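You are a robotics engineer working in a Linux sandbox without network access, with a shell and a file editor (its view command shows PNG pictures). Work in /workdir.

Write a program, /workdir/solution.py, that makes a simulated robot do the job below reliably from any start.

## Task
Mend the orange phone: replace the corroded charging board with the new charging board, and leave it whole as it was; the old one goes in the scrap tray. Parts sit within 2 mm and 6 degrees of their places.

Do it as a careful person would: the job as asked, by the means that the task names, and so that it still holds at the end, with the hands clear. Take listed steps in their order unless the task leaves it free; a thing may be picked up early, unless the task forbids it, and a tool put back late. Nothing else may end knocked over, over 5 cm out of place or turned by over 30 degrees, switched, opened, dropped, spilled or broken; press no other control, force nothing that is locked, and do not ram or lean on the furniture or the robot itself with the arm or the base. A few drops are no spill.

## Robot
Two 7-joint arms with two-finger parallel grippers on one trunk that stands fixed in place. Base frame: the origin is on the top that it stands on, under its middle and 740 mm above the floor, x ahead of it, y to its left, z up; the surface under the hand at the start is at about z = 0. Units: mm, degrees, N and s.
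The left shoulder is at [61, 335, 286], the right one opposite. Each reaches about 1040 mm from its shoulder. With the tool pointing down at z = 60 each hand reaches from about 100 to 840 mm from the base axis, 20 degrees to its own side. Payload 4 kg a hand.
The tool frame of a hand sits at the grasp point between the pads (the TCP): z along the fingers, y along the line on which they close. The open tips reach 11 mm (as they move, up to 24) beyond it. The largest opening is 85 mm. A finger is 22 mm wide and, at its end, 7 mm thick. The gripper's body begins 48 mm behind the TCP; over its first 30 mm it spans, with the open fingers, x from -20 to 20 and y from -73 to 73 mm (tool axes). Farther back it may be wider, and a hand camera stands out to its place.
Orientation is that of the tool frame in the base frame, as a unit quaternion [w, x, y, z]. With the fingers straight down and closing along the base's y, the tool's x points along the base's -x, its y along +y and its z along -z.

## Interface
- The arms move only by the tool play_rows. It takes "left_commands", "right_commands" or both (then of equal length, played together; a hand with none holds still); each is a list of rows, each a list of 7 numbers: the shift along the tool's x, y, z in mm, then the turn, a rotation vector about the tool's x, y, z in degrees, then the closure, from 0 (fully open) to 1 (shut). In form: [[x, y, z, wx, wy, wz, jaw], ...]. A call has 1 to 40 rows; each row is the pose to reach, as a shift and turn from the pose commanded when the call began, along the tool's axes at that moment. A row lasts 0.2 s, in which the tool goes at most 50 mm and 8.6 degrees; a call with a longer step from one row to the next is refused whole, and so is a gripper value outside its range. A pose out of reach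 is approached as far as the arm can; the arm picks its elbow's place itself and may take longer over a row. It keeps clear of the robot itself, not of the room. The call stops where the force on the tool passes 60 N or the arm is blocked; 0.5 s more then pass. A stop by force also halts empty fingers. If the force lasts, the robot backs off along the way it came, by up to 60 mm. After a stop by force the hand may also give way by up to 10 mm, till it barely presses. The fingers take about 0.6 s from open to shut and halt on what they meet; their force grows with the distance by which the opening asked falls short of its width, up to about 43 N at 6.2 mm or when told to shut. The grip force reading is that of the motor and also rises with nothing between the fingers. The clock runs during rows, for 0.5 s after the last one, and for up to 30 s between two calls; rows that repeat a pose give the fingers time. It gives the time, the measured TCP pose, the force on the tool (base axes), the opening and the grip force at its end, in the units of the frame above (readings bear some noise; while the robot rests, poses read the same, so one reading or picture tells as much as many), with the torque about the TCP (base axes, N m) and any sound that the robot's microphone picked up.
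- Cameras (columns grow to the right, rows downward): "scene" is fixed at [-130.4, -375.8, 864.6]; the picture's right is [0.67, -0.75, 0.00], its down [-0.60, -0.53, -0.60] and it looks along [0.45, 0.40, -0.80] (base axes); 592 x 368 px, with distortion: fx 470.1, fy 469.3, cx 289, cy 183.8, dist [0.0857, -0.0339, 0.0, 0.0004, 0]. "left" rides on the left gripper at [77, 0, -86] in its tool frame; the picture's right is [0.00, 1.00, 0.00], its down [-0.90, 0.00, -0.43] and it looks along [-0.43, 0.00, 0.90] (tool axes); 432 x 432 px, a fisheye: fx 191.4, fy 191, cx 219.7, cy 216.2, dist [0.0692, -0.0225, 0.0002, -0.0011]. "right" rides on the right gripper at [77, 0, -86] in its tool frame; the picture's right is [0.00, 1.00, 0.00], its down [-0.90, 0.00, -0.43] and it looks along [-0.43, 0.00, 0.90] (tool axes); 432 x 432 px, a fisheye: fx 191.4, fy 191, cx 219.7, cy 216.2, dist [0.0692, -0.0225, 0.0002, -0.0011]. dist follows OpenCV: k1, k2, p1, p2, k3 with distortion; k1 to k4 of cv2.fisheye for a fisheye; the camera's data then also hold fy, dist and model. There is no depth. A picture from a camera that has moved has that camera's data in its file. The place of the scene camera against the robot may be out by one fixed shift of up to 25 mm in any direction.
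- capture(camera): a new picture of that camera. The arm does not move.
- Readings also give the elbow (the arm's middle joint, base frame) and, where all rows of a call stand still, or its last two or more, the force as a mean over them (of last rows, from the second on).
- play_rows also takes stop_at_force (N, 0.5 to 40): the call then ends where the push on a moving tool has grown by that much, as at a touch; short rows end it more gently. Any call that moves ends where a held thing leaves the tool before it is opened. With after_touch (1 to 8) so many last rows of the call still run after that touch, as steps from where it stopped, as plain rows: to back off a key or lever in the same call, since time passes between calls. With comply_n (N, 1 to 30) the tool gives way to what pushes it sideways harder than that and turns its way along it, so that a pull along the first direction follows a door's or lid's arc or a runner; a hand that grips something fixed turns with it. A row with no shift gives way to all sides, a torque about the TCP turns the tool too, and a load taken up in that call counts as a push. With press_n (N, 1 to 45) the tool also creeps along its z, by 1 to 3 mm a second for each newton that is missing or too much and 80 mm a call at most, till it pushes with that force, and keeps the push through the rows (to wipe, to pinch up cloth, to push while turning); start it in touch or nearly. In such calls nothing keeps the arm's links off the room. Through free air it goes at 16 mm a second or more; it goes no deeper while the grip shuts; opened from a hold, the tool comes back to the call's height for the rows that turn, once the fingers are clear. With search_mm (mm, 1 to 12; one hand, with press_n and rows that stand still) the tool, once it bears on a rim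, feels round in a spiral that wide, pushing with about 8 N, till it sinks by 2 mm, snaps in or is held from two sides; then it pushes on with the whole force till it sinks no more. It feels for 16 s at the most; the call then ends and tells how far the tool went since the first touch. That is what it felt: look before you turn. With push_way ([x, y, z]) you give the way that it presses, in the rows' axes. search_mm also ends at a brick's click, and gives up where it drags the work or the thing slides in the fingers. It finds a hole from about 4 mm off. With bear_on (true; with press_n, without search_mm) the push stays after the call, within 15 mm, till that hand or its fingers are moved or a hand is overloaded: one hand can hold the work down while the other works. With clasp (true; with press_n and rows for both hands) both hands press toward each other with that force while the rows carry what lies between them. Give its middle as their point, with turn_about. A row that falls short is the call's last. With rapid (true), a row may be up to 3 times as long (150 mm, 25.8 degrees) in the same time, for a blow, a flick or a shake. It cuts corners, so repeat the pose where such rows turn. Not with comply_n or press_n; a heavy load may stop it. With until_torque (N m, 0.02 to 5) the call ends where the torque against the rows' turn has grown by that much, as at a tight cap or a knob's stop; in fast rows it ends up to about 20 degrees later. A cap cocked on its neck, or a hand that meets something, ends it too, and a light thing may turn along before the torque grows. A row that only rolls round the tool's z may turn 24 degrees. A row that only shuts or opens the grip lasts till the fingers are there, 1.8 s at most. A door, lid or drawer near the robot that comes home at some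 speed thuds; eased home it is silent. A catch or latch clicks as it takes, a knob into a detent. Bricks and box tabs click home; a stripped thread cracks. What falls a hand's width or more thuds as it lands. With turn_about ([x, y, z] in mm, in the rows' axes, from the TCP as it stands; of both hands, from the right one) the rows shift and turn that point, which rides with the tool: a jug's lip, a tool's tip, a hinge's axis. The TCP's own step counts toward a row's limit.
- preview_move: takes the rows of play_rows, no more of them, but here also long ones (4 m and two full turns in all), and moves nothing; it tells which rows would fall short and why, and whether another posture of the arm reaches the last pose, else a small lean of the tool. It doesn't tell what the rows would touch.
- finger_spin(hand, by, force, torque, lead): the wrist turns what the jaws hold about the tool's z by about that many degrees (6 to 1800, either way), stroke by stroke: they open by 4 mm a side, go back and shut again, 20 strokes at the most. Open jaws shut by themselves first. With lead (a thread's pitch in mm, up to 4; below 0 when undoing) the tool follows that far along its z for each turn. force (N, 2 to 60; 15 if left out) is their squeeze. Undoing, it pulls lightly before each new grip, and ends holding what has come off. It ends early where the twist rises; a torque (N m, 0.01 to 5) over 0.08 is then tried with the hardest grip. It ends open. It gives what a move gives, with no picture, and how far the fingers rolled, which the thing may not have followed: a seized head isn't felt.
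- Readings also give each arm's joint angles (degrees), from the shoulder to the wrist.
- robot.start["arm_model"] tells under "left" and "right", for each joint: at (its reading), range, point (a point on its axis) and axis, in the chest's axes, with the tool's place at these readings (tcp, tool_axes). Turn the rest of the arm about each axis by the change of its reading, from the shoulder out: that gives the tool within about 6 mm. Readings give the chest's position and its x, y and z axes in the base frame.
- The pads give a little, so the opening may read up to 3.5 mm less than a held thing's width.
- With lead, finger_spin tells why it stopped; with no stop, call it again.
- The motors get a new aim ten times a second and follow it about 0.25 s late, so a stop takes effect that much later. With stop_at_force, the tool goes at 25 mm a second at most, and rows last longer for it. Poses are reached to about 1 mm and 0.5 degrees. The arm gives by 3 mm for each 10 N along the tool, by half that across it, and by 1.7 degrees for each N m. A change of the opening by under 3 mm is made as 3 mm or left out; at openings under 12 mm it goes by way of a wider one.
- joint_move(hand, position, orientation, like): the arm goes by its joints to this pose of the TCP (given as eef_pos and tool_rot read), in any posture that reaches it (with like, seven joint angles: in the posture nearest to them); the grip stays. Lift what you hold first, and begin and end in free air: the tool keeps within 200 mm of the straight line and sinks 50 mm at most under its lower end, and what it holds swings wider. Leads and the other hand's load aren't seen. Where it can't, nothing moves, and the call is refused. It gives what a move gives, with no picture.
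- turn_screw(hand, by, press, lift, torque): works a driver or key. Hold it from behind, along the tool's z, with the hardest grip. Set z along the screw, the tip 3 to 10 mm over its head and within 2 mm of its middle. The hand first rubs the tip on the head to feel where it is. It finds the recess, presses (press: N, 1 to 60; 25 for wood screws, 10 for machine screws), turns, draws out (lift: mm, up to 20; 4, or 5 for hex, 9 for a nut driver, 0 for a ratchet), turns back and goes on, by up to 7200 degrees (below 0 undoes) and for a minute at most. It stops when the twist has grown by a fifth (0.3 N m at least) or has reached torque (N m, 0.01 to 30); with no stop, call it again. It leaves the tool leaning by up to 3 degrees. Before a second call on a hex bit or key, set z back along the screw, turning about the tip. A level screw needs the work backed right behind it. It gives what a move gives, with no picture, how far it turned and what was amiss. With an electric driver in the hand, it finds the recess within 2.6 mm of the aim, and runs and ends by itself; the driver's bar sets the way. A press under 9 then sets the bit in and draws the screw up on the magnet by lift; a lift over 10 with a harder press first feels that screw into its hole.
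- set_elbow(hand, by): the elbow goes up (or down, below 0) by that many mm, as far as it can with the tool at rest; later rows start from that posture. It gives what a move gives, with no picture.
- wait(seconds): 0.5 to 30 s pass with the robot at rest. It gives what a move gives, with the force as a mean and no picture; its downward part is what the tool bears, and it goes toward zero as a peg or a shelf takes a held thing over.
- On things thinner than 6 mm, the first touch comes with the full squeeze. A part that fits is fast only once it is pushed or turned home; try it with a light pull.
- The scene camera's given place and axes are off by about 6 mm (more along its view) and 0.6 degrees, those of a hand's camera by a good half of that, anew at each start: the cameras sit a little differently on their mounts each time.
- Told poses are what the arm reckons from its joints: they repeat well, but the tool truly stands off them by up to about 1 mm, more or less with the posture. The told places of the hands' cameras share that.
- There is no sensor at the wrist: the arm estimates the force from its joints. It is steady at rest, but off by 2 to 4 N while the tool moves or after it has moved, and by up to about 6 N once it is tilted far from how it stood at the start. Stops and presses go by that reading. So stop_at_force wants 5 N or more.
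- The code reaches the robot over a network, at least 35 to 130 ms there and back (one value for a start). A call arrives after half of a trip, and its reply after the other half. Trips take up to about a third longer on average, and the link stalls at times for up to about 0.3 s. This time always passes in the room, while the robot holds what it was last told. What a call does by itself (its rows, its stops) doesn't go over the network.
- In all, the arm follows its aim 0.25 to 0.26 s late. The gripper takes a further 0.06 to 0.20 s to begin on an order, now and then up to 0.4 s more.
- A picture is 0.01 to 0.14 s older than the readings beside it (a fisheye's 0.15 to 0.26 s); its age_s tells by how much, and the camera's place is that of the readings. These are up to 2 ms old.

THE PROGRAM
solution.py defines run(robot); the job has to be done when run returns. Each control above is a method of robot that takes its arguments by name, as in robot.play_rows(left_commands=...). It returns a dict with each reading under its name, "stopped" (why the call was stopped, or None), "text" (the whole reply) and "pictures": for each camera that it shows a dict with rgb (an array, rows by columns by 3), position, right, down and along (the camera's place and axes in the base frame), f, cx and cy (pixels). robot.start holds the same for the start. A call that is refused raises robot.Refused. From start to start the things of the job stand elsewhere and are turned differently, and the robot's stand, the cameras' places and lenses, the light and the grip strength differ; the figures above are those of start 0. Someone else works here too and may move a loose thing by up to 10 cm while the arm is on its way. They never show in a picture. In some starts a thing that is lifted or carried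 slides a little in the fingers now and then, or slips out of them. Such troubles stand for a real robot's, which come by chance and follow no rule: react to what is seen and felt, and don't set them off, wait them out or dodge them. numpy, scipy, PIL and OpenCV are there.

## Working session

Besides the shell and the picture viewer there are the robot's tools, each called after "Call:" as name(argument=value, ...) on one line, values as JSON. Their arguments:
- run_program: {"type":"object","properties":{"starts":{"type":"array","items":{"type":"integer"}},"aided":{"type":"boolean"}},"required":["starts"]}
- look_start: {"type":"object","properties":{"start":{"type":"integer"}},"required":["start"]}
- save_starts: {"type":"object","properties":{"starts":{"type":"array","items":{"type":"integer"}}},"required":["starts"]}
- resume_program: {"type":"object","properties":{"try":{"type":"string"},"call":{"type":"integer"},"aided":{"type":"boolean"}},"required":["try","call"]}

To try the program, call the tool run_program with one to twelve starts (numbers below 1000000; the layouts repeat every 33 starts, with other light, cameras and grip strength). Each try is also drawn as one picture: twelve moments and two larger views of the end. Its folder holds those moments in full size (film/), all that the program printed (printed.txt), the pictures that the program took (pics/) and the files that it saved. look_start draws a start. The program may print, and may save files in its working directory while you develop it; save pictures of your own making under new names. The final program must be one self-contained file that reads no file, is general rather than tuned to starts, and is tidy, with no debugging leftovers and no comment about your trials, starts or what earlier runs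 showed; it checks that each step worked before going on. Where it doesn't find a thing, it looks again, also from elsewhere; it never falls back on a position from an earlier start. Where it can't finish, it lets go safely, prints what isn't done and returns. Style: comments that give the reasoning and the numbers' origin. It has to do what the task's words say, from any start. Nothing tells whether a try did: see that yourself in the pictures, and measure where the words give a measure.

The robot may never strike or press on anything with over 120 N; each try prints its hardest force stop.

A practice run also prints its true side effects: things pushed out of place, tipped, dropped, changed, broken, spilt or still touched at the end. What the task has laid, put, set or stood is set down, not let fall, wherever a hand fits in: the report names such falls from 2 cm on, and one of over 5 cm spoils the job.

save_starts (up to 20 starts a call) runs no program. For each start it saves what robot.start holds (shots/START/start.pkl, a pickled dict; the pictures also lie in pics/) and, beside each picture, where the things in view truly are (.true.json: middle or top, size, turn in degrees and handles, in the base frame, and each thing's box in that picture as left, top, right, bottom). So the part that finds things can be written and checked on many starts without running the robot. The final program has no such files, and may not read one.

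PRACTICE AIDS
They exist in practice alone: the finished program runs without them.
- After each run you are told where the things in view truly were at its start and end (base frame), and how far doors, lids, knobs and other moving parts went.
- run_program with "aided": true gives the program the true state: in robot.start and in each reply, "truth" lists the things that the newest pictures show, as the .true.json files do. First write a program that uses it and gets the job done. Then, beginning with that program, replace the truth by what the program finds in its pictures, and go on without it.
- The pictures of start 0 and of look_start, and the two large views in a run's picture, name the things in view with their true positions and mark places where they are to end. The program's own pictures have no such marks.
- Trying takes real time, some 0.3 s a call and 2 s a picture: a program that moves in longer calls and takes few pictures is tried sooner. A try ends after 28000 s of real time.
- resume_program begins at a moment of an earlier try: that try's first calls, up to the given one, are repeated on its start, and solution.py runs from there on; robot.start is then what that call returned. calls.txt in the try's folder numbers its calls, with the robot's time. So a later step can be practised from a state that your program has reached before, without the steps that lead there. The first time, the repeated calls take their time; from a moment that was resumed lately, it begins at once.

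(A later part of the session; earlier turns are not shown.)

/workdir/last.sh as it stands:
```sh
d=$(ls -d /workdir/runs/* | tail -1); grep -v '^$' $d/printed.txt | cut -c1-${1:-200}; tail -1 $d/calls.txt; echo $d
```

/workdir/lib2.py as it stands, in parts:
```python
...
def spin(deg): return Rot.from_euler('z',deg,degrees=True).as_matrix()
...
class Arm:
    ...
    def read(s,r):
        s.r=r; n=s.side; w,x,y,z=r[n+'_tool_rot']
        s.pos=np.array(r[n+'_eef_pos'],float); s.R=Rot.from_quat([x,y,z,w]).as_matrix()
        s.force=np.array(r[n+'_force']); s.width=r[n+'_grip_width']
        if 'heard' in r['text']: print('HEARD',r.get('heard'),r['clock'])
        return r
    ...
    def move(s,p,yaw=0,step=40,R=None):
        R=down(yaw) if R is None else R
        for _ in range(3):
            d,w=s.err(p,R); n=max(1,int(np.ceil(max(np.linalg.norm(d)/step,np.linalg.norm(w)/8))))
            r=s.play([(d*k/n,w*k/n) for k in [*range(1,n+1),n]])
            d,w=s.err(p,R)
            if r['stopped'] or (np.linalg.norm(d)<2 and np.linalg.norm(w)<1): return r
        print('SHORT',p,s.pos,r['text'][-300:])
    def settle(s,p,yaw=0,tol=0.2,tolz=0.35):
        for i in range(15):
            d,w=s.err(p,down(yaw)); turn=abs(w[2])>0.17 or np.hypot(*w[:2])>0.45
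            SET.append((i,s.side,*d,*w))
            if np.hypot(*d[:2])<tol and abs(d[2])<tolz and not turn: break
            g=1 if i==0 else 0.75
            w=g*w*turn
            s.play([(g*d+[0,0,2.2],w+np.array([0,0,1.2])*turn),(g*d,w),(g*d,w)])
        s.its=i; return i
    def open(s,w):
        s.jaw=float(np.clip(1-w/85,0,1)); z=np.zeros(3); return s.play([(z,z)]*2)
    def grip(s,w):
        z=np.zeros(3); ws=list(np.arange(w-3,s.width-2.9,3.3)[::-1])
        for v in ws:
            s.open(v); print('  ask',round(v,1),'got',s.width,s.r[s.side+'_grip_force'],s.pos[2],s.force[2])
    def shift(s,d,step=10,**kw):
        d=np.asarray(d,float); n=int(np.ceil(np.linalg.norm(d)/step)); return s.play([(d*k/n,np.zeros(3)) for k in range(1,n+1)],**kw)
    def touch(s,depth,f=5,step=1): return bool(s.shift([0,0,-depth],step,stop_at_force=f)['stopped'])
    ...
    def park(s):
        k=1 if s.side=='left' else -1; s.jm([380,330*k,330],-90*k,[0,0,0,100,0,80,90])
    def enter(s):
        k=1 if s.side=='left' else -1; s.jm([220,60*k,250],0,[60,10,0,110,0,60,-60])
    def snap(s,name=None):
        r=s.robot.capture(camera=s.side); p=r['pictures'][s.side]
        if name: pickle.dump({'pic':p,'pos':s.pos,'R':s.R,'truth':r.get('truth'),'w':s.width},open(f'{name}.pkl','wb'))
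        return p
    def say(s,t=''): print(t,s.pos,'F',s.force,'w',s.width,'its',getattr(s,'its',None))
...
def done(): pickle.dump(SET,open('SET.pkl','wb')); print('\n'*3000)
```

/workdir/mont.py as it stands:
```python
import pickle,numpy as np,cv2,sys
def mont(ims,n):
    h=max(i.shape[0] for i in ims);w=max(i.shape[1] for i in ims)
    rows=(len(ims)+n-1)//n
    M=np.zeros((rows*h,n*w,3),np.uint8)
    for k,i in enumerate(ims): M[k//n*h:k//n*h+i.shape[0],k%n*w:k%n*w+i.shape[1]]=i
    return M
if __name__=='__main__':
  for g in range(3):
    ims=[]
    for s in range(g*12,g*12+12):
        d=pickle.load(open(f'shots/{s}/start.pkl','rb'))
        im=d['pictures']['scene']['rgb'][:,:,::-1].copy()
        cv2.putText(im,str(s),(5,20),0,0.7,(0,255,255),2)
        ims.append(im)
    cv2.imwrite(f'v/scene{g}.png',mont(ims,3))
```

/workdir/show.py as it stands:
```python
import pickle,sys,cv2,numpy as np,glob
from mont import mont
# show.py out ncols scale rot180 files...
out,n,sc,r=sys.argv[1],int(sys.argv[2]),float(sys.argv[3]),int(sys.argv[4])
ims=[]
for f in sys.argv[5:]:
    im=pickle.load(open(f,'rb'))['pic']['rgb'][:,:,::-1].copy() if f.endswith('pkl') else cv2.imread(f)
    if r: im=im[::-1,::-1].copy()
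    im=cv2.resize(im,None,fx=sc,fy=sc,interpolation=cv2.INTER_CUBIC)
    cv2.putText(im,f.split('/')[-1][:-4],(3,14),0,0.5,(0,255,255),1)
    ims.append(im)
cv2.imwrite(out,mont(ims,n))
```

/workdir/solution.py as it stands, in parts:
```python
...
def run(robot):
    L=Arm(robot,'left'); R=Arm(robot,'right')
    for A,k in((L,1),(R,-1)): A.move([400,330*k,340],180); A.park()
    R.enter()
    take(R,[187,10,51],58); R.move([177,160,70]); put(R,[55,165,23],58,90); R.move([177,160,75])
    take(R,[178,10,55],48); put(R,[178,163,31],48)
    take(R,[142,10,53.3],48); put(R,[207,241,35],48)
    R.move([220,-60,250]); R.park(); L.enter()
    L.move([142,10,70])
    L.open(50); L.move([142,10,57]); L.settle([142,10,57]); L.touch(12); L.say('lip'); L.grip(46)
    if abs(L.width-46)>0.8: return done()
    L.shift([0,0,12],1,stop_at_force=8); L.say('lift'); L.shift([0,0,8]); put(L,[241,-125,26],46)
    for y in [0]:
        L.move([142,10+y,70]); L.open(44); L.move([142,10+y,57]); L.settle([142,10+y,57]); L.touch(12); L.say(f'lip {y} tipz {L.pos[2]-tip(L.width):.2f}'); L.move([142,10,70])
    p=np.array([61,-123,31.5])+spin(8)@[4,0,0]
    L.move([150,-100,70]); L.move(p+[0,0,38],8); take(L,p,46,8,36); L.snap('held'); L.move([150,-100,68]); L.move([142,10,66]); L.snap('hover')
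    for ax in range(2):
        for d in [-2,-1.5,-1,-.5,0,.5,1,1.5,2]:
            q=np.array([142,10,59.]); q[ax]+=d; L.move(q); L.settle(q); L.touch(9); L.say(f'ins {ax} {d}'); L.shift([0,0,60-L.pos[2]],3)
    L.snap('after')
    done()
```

```bash
cd /workdir; python3 - <<'E'
s=open('lib2.py').read()
s=s.replace("tol=0.2,tolz=0.35","tol=0.35,tolz=0.6").replace("g=1 if i==0 else 0.75","g=[0.7,0.5,0.4][min(i,2)]").replace("abs(w[2])>0.17 or np.hypot(*w[:2])>0.45","abs(w[2])>0.3 or np.hypot(*w[:2])>0.55")
s=s.replace("s.open(v); print('  ask',round(v,1),'got',s.width,s.r[s.side+'_grip_force'],s.pos[2],s.force[2])","s.open(v)")
open('lib2.py','w').write(s)
E
cat > e9.py <<'E'
def truth(A,name,n=0):
    for cam in (A.side,'scene'):
        for t in A.robot.capture(camera=cam)['truth']:
            if t['name']==name and 'centre' in t: return np.array(t['centre']),t['yaw']+90
def take(A,p,w,name,yaw=0,pull=18,view=True):
    if view: A.move(p+np.array([0,0,25])-spin(yaw)@[25,0,0],yaw); A.snap(name+'_view')
    A.move(np.add(p,[0,0,12]),yaw); A.open(w+7); A.move(p,yaw,step=8); A.settle(p,yaw); A.grip(w) if w<50 else A.open(0); A.say(name+' grip')
    A.snap(name+'_grip')
    A.shift([0,0,pull],3); A.say('lifted'); A.snap(name+'_held')
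def put(A,p,w,name,yaw=0):
    A.move([p[0],p[1],A.pos[2]],yaw); A.move(np.add(p,[0,0,5]),yaw,step=10); A.snap(name+'_over'); A.touch(12); A.say('put'); q=A.pos.copy(); A.open(w+7); A.move([p[0],p[1],75],yaw); return q
def fit(A,p,w,name):
    A.move([p[0],p[1],A.pos[2]]); A.move(p,step=10); A.settle(p); A.snap(name+'_hover'); A.touch(14); A.say(name+' in'); A.snap(name+'_in')
def calib(A,c):
    for k,(d,yaw) in enumerate([([-50,0,80],0),([0,0,75],0),([-20,-35,80],50),([-20,35,80],-50)]):
        A.move(c+d,yaw); A.snap(f'{A.side}_cal{k}')
def run(robot):
    L=Arm(robot,'left'); R=Arm(robot,'right')
    T={t['name']:t for t in robot.start['truth'] if 'centre' in t}
    c=np.array(T['phone body']['centre'])*[1,1,0]
    for A,k in((L,1),(R,-1)): A.move([400,330*k,340],180); A.park()
    R.enter(); R.snap('right_high'); R.move(c+[-50,0,170]); R.snap('right_mid'); calib(R,c)
    take(R,c+[0,0,51],58,'cover',view=False); R.move(c+[-10,150,70]); qc=put(R,[55,165,23],58,'cover',90); R.move(c+[-10,150,75]); R.snap('rests')
    take(R,c+[-9,0,55],48,'coil'); qp=put(R,c+[-9,153,31],48,'coil')
    take(R,c+[-45,0,53.3],48,'speaker'); qs=put(R,c+[19,231,35],48,'speaker')
    R.move([220,-60,250]); R.park(); L.enter(); L.snap('left_high'); L.move(c+[-50,0,170]); L.snap('left_mid'); calib(L,c)
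    L.move(c+[-60,0,70]); L.snap('old_view')
    L.open(50); L.move(c+[-45,0,57]); L.settle(c+[-45,0,57]); L.touch(12); L.say('lip'); L.grip(46)
    if abs(L.width-46)>0.8: return done()
    L.shift([0,0,12],1,stop_at_force=8); L.say('lift'); L.shift([0,0,8]); L.snap('old_held'); L.move([150,-150,75]); L.snap('tray')
    p,_=truth(L,'scrap tray'); put(L,[p[0],p[1],26],46,'old'); L.open(85)
    L.move([120,-150,100]); L.snap('new_far')
    p,yaw=truth(L,'new charging board'); L.move([p[0],p[1],70],yaw); p,yaw=truth(L,'new charging board'); p=p*[1,1,0]+[0,0,31.5]+spin(yaw)@[4,0,0]
    take(L,p,46,'new',yaw,36); L.move([150,-120,68]); fit(L,c+[-45,0,59],46,'new'); L.open(53); L.shift([0,0,18]); L.move(c+[-60,0,70]); L.snap('new_done')
    L.move([220,60,250]); L.park(); R.enter(); R.move(c+[0,150,90])
    take(R,qs,48,'speaker2',pull=34); fit(R,c+[-45,0,61],48,'speaker'); R.open(55); R.shift([0,0,18]); R.move(c+[-60,0,70]); R.snap('speaker_done')
    take(R,qp,48,'coil2',pull=34); fit(R,c+[-9,0,60],48,'coil'); R.open(55); R.shift([0,0,18]); R.move(c+[-40,0,70]); R.snap('coil_done')
    R.open(85); R.move(c+[-10,150,75]); take(R,qc,58,'cover2',90,pull=45); R.move(c+[-10,150,70]); R.move(c+[0,0,68]); R.snap('cover_hover')
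    if PROBE:
      for ax in range(2):
        for d in [-2.5,-1.8,-1.2,1.2,1.8,2.5]:
            q=c+[0,0,60.]; q[ax]+=d; R.move(q); R.settle(q); R.touch(14); R.say(f'ins {ax} {d}'); R.shift([0,0,61-R.pos[2]],3)
    fit(R,c+[0,0,60],58,'cover')
    for k in range(6):
        R.shift([0,0,-2],1); R.say('press')
    R.shift([0,0,12],3,stop_at_force=5); R.say('pull'); R.open(70); R.move(c+[-40,0,75]); R.snap('cover_done'); R.move([220,-60,250])
    done()
PROBE=True
E
cat lib2.py e9.py > solution.py
```

```text
(no output)
```

Call:
run_program(starts=[0], aided=true)

```text
start 0: the program ran to its end; ended at 394 s after 296 calls; force stops 0; side effects: none; picture: runs/015_start0/film.png
truly, at the start (base frame, mm): new charging board middle [61.0, -123.0, 15.0], turned -82.0 degrees; phone body middle [187.0, 10.0, 31.0], turned -90.0 degrees; orange back cover middle [187.0, 10.0, 34.0], turned -90.0 degrees; scrap tray top [241.0, -125.0, 4.0], turned 31.0 degrees; leaflet middle [437.0, 94.0, 133.0], turned -91.0 degrees; scrap tray middle [241.0, -125.0, 12.0], turned 31.0 degrees; parts board middle [177.0, 195.0, 7.0], turned -90.0 degrees
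truly, at the end (base frame, mm): rugged phone battery middle [184.0, 10.0, 32.0], turned -90.0 degrees; new charging board middle [138.0, 10.0, 34.0], turned -90.0 degrees; loudspeaker box middle [143.0, 10.0, 35.0], turned -90.0 degrees; coil plate middle [178.0, 10.0, 38.0], turned -90.0 degrees; phone body middle [187.0, 10.0, 31.0], turned -90.0 degrees; orange back cover middle [187.0, 10.0, 34.0], turned -90.0 degrees; corroded charging board middle [236.0, -125.0, 6.0], turned -90.0 degrees; scrap tray top [241.0, -125.0, 4.0], turned 31.0 degrees; scrap tray middle [241.0, -125.0, 12.0], turned 31.0 degrees; parts board middle [61.0, -123.0, 7.0], turned -82.0 degrees; leaflet middle [437.0, 94.0, 133.0], turned -91.0 degrees; parts board middle [177.0, 195.0, 7.0], turned -90.0 degrees
```

```bash
cd /workdir; sh last.sh 120
```

```text
cover grip [186.8  10.   51.7] F [ 2.3 -0.4  2.7] w 57.9 its 4
HEARD pop 46.3
lifted [187.1  10.3  69.6] F [ 1.6 -0.3 -1.2] w 57.9 its 4
put [ 54.6 164.5  23. ] F [2.3 0.3 1.1] w 57.9 its 4
coil grip [178.3   9.8  55.6] F [ 1.4 -0.5  2.5] w 48.0 its 3
lifted [177.9  10.4  73.7] F [ 0.5  0.7 -0.1] w 48.0 its 3
put [179.  162.4  31.9] F [0.2 0.  0.4] w 48.0 its 3
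speaker grip [141.8  10.1  53.3] F [0.7 0.4 1. ] w 48.0 its 7
lifted [142.5  10.6  71.7] F [ 0.5 -0.3 -0.2] w 48.0 its 7
put [206.3 241.   33.4] F [1.3 0.7 1.6] w 48.0 its 7
lip [142.2  10.   50.4] F [-0.1  1.5  0.9] w 50.4 its 2
lift [142.2   9.8  62. ] F [ 0.   1.3 -1.8] w 46.1 its 2
put [ 240.8 -125.    25.9] F [ 0.2 -0.1  0.4] w 46.1 its 2
new grip [  65.6 -122.9   31.5] F [-0.4  1.2 -0.2] w 46.1 its 4
lifted [  65.  -122.7   67.5] F [ 0.9  0.6 -1.4] w 46.1 its 4
new in [142.6  10.1  51.4] F [0.7 0.8 0.9] w 46.1 its 1
speaker2 grip [206.  240.9  32.9] F [1.8 0.8 1.3] w 48.0 its 3
lifted [206.3 241.6  67.6] F [2.2 0.9 0.5] w 48.0 its 3
speaker in [142.    9.8  54. ] F [1.9 0.1 1.1] w 48.0 its 3
coil2 grip [179.1 162.6  31.8] F [ 1.4 -0.3  0.6] w 48.0 its 2
lifted [179.4 162.   66. ] F [ 0.9 -0.1  0.4] w 48.0 its 2
coil in [177.7  10.2  55.6] F [ 0.8 -0.1  0.2] w 48.0 its 0
cover2 grip [ 55.  164.1  23.4] F [ 2.3 -0.3  1.4] w 57.9 its 0
lifted [ 54.2 164.4  68.3] F [ 1.5 -0.3 -0.6] w 57.9 its 0
ins 0 -2.5 [185.   10.7  56.6] F [ 0.7 -0.6  1.2] w 57.9 its 2
ins 0 -1.8 [186.2   9.9  57.5] F [3.7 0.2 0.9] w 57.9 its 2
ins 0 -1.2 [186.2  10.2  56.4] F [ 2.3 -0.2  1.7] w 57.9 its 5
ins 0 1.2 [187.2   9.8  56.4] F [-0.2  0.6  1. ] w 57.9 its 5
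ins 0 1.8 [187.5   9.6  56.5] F [-2.   1.2  0.3] w 57.9 its 2
ins 0 2.5 [189.8  10.   55.3] F [0.9 1.2 0.6] w 57.9 its 1
ins 1 -2.5 [186.8   7.5  56.6] F [0.7 0.9 0.3] w 57.9 its 0
ins 1 -1.8 [186.9   9.3  56.5] F [1.1 1.6 1.8] w 57.9 its 6
ins 1 -1.2 [186.8   9.6  56.5] F [-0.1  1.5  0.8] w 57.9 its 1
ins 1 1.2 [186.6  10.2  56.5] F [ 1.2 -0.6  0.4] w 57.9 its 2
ins 1 1.8 [186.9  10.2  56.5] F [-0.5 -1.9  1.1] w 57.9 its 1
ins 1 2.5 [187.4  12.6  59.3] F [0.9 0.5 2.1] w 57.9 its 3
cover in [186.9  10.1  56.5] F [ 0.6 -0.4  1.6] w 57.9 its 1
press [186.9  10.2  56.4] F [ 0.3 -1.1  6. ] w 57.9 its 1
press [186.9  10.3  56.3] F [-0.2 -2.2 11.1] w 57.9 its 1
press [186.9  10.4  56.2] F [-0.2 -3.5 15.9] w 57.9 its 1
HEARD snap 386.2
press [186.7   9.8  54.9] F [-0.9 -5.2 19.6] w 57.9 its 1
press [186.7   9.8  54.9] F [-2.  -5.9 24. ] w 57.9 its 1
press [186.8   9.8  54.9] F [-2.2 -6.9 28.8] w 57.9 its 1
pull [186.8   9.8  54.9] F [ 1.3  0.4 -1.3] w 57.9 its 1
296 394.3 s play_rows
/workdir/runs/015_start0
```

```bash
cd /workdir; d=runs/015_start0; python3 show.py v/a.png 4 1.05 0 $d/cover_grip.pkl $d/cover2_grip.pkl $d/cover2_held.pkl $d/cover_hover.pkl $d/speaker_hover.pkl $d/coil_hover.pkl $d/new_hover.pkl $d/right_mid.pkl
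```

```text
(no output)
```

View /workdir/v/a.png

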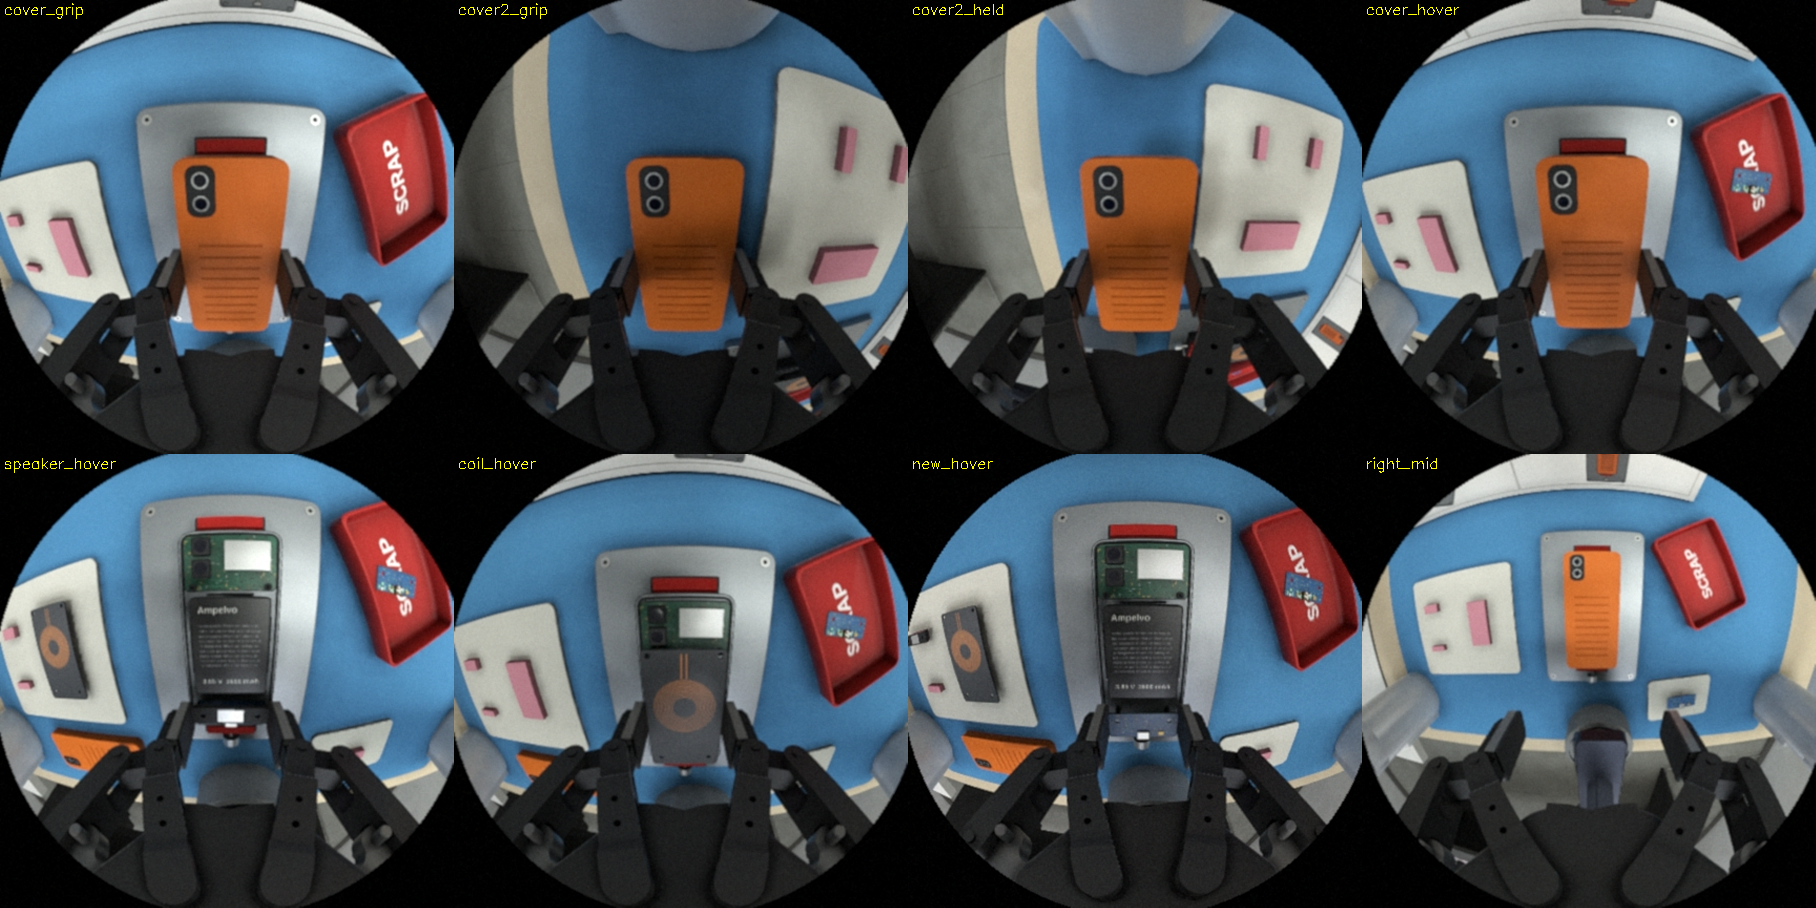

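```bash
cd /workdir; sed -i 's/^PROBE=True/PROBE=False/' e9.py; cat lib2.py e9.py > solution.py
```

```text
(no output)
```

Call:
run_program(starts=[1,2,3,4,5,10,21,22], aided=true)

```text
start 1: the program ran to its end; ended at 150 s after 94 calls; force stops 0; side effects: mend body is still touched; picture: runs/016_start1/film.png
truly, at the start (base frame, mm): new charging board middle [40.0, -163.0, 15.0], turned -119.0 degrees; phone body middle [187.0, -40.0, 31.0], turned -90.0 degrees; orange back cover middle [187.0, -40.0, 34.0], turned -90.0 degrees; scrap tray top [237.0, -215.0, 4.0], turned -90.0 degrees; leaflet middle [449.0, -48.0, 133.0], turned -78.0 degrees; scrap tray middle [237.0, -215.0, 12.0], turned -90.0 degrees
truly, at the end (base frame, mm): rugged phone battery middle [184.0, -40.0, 32.0], turned -90.0 degrees; new charging board middle [40.0, -163.0, 15.0], turned -119.0 degrees; loudspeaker box middle [206.0, 191.0, 16.0], turned -90.0 degrees; coil plate middle [179.0, 113.0, 14.0], turned -90.0 degrees; phone body middle [187.0, -40.0, 31.0], turned -90.0 degrees; orange back cover middle [55.0, 164.0, 6.0], turned 0.0 degrees; corroded charging board middle [202.0, 191.0, 15.0], turned -90.0 degrees; scrap tray top [237.0, -215.0, 4.0], turned -90.0 degrees; parts board middle [40.0, -163.0, 7.0], turned -119.0 degrees; parts board middle [177.0, 145.0, 7.0], turned -90.0 degrees; scrap tray middle [237.0, -215.0, 12.0], turned -90.0 degrees; leaflet middle [449.0, -48.0, 133.0], turned -78.0 degrees

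start 2: the program ran to its end; ended at 317 s after 226 calls; force stops 0; side effects: none; picture: runs/016_start2/film.png
truly, at the start (base frame, mm): new charging board middle [118.0, -176.0, 15.0], turned -83.0 degrees; phone body middle [187.0, -40.0, 31.0], turned -90.0 degrees; orange back cover middle [187.0, -40.0, 34.0], turned -90.0 degrees; scrap tray top [237.0, -215.0, 4.0], turned -90.0 degrees; leaflet middle [474.0, -70.0, 133.0], turned -89.0 degrees; scrap tray middle [237.0, -215.0, 12.0], turned -90.0 degrees
truly, at the end (base frame, mm): rugged phone battery middle [184.0, -40.0, 32.0], turned -90.0 degrees; new charging board middle [112.0, -176.0, 15.0], turned -79.0 degrees; loudspeaker box middle [143.0, -40.0, 34.0], turned -90.0 degrees; coil plate middle [178.0, -40.0, 38.0], turned -90.0 degrees; phone body middle [187.0, -40.0, 31.0], turned -90.0 degrees; orange back cover middle [187.0, -40.0, 34.0], turned -90.0 degrees; corroded charging board middle [123.0, -185.0, 13.0], turned -97.0 degrees; scrap tray top [237.0, -215.0, 4.0], turned -90.0 degrees; scrap tray middle [237.0, -215.0, 12.0], turned -90.0 degrees; parts board middle [118.0, -175.0, 7.0], turned -83.0 degrees; leaflet middle [474.0, -70.0, 133.0], turned -89.0 degrees; parts board middle [177.0, 145.0, 7.0], turned -90.0 degrees

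start 3: the program ran to its end; ended at 305 s after 231 calls; force stops 0; side effects: none; picture: runs/016_start3/film.png
truly, at the start (base frame, mm): new charging board middle [76.0, -189.0, 15.0], turned -72.0 degrees; phone body middle [187.0, -40.0, 31.0], turned -90.0 degrees; orange back cover middle [187.0, -40.0, 34.0], turned -90.0 degrees; scrap tray top [237.0, -215.0, 4.0], turned -90.0 degrees; leaflet middle [483.0, -155.0, 133.0], turned -103.0 degrees; scrap tray middle [237.0, -215.0, 12.0], turned -90.0 degrees; parts board middle [177.0, 145.0, 7.0], turned -90.0 degrees
truly, at the end (base frame, mm): rugged phone battery middle [184.0, -40.0, 32.0], turned -90.0 degrees; new charging board middle [137.0, -40.0, 34.0], turned -90.0 degrees; loudspeaker box middle [141.0, -39.0, 35.0], turned -90.0 degrees; coil plate middle [178.0, -39.0, 38.0], turned -90.0 degrees; phone body middle [187.0, -40.0, 31.0], turned -90.0 degrees; orange back cover middle [187.0, -40.0, 34.0], turned -90.0 degrees; corroded charging board middle [232.0, -215.0, 6.0], turned -90.0 degrees; scrap tray top [237.0, -215.0, 4.0], turned -90.0 degrees; scrap tray middle [237.0, -215.0, 12.0], turned -90.0 degrees; parts board middle [76.0, -189.0, 7.0], turned -72.0 degrees; leaflet middle [483.0, -155.0, 133.0], turned -103.0 degrees; parts board middle [177.0, 145.0, 7.0], turned -90.0 degrees

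start 4: the program ran to its end; ended at 295 s after 219 calls; force stops 0; side effects: none; picture: runs/016_start4/film.png
truly, at the start (base frame, mm): new charging board middle [82.0, -173.0, 15.0], turned -94.0 degrees; phone body middle [187.0, -40.0, 31.0], turned -90.0 degrees; orange back cover middle [187.0, -40.0, 34.0], turned -90.0 degrees; scrap tray top [237.0, -215.0, 4.0], turned -90.0 degrees; leaflet middle [432.0, -110.0, 133.0], turned -93.0 degrees; parts board middle [177.0, 145.0, 7.0], turned -90.0 degrees; scrap tray middle [237.0, -215.0, 12.0], turned -90.0 degrees
truly, at the end (base frame, mm): rugged phone battery middle [184.0, -40.0, 32.0], turned -90.0 degrees; new charging board middle [138.0, -40.0, 34.0], turned -90.0 degrees; loudspeaker box middle [142.0, -40.0, 35.0], turned -90.0 degrees; coil plate middle [178.0, -40.0, 38.0], turned -90.0 degrees; phone body middle [187.0, -40.0, 31.0], turned -90.0 degrees; orange back cover middle [187.0, -40.0, 34.0], turned -90.0 degrees; corroded charging board middle [233.0, -215.0, 6.0], turned -90.0 degrees; scrap tray top [237.0, -215.0, 4.0], turned -90.0 degrees; leaflet middle [432.0, -110.0, 133.0], turned -93.0 degrees; scrap tray middle [237.0, -215.0, 12.0], turned -90.0 degrees; parts board middle [82.0, -173.0, 7.0], turned -94.0 degrees; parts board middle [177.0, 145.0, 7.0], turned -90.0 degrees

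start 5: the program ran to its end; ended at 302 s after 230 calls; force stops 0; side effects: none; picture: runs/016_start5/film.png
truly, at the start (base frame, mm): new charging board middle [59.0, -208.0, 15.0], turned -109.0 degrees; phone body middle [187.0, -40.0, 31.0], turned -90.0 degrees; orange back cover middle [187.0, -40.0, 34.0], turned -90.0 degrees; scrap tray top [237.0, -215.0, 4.0], turned -90.0 degrees; leaflet middle [471.0, -124.0, 133.0], turned -101.0 degrees; scrap tray middle [237.0, -215.0, 12.0], turned -90.0 degrees
truly, at the end (base frame, mm): rugged phone battery middle [184.0, -40.0, 32.0], turned -90.0 degrees; new charging board middle [139.0, -40.0, 34.0], turned -90.0 degrees; loudspeaker box middle [142.0, -39.0, 35.0], turned -90.0 degrees; coil plate middle [178.0, -40.0, 38.0], turned -90.0 degrees; phone body middle [187.0, -40.0, 31.0], turned -90.0 degrees; orange back cover middle [187.0, -40.0, 34.0], turned -90.0 degrees; corroded charging board middle [233.0, -215.0, 6.0], turned -90.0 degrees; scrap tray top [237.0, -215.0, 4.0], turned -90.0 degrees; scrap tray middle [237.0, -215.0, 12.0], turned -90.0 degrees; leaflet middle [471.0, -124.0, 133.0], turned -101.0 degrees; parts board middle [177.0, 145.0, 7.0], turned -90.0 degrees; parts board middle [59.0, -208.0, 7.0], turned -109.0 degrees

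start 10: the program ran to its end; ended at 306 s after 230 calls; force stops 0; side effects: none; picture: runs/016_start10/film.png
truly, at the start (base frame, mm): new charging board middle [87.0, -158.0, 15.0], turned -90.0 degrees; phone body middle [187.0, 10.0, 31.0], turned -90.0 degrees; orange back cover middle [187.0, 10.0, 34.0], turned -90.0 degrees; scrap tray top [245.0, -115.0, 4.0], turned 157.0 degrees; leaflet middle [482.0, -3.0, 133.0], turned -98.0 degrees; scrap tray middle [245.0, -115.0, 12.0], turned 157.0 degrees; parts board middle [177.0, 195.0, 7.0], turned -90.0 degrees
truly, at the end (base frame, mm): rugged phone battery middle [184.0, 10.0, 32.0], turned -90.0 degrees; new charging board middle [137.0, 10.0, 34.0], turned -90.0 degrees; loudspeaker box middle [142.0, 10.0, 35.0], turned -90.0 degrees; coil plate middle [178.0, 10.0, 38.0], turned -90.0 degrees; phone body middle [187.0, 10.0, 31.0], turned -90.0 degrees; orange back cover middle [187.0, 10.0, 34.0], turned -90.0 degrees; corroded charging board middle [241.0, -115.0, 6.0], turned -90.0 degrees; scrap tray top [245.0, -115.0, 4.0], turned 157.0 degrees; scrap tray middle [245.0, -115.0, 12.0], turned 157.0 degrees; parts board middle [87.0, -158.0, 7.0], turned -90.0 degrees; leaflet middle [482.0, -3.0, 133.0], turned -98.0 degrees; parts board middle [177.0, 195.0, 7.0], turned -90.0 degrees

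start 21: the program ran to its end; ended at 315 s after 227 calls; force stops 0; side effects: none; picture: runs/016_start21/film.png
truly, at the start (base frame, mm): new charging board middle [36.0, -112.0, 15.0], turned -93.0 degrees; phone body middle [187.0, -40.0, 31.0], turned -90.0 degrees; orange back cover middle [187.0, -40.0, 34.0], turned -90.0 degrees; scrap tray top [237.0, -215.0, 4.0], turned -90.0 degrees; leaflet middle [474.0, -27.0, 133.0], turned -84.0 degrees
truly, at the end (base frame, mm): rugged phone battery middle [184.0, -40.0, 32.0], turned -90.0 degrees; new charging board middle [138.0, -40.0, 34.0], turned -90.0 degrees; loudspeaker box middle [142.0, -40.0, 35.0], turned -90.0 degrees; coil plate middle [178.0, -40.0, 38.0], turned -90.0 degrees; phone body middle [187.0, -40.0, 31.0], turned -90.0 degrees; orange back cover middle [187.0, -40.0, 34.0], turned -90.0 degrees; corroded charging board middle [233.0, -215.0, 6.0], turned -90.0 degrees; scrap tray top [237.0, -215.0, 4.0], turned -90.0 degrees; scrap tray middle [237.0, -215.0, 12.0], turned -90.0 degrees; leaflet middle [474.0, -27.0, 133.0], turned -84.0 degrees; parts board middle [36.0, -112.0, 7.0], turned -93.0 degrees; parts board middle [177.0, 145.0, 7.0], turned -90.0 degrees

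start 22: the program ran to its end; ended at 300 s after 228 calls; force stops 0; side effects: none; picture: runs/016_start22/film.png
truly, at the start (base frame, mm): new charging board middle [45.0, -122.0, 15.0], turned -64.0 degrees; phone body middle [187.0, 10.0, 31.0], turned -90.0 degrees; orange back cover middle [187.0, 10.0, 34.0], turned -90.0 degrees; scrap tray top [213.0, -162.0, 4.0], turned -105.0 degrees; leaflet middle [478.0, -53.0, 133.0], turned -104.0 degrees; scrap tray middle [213.0, -162.0, 12.0], turned -105.0 degrees; parts board middle [177.0, 195.0, 7.0], turned -90.0 degrees
truly, at the end (base frame, mm): rugged phone battery middle [184.0, 10.0, 32.0], turned -90.0 degrees; new charging board middle [139.0, 10.0, 34.0], turned -90.0 degrees; loudspeaker box middle [142.0, 11.0, 35.0], turned -89.0 degrees; coil plate middle [178.0, 10.0, 38.0], turned -90.0 degrees; phone body middle [187.0, 10.0, 31.0], turned -90.0 degrees; orange back cover middle [187.0, 10.0, 34.0], turned -90.0 degrees; corroded charging board middle [210.0, -162.0, 6.0], turned -90.0 degrees; scrap tray top [213.0, -162.0, 4.0], turned -105.0 degrees; scrap tray middle [213.0, -162.0, 12.0], turned -105.0 degrees; leaflet middle [478.0, -53.0, 133.0], turned -104.0 degrees; parts board middle [45.0, -122.0, 7.0], turned -64.0 degrees; parts board middle [177.0, 195.0, 7.0], turned -90.0 degrees
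```

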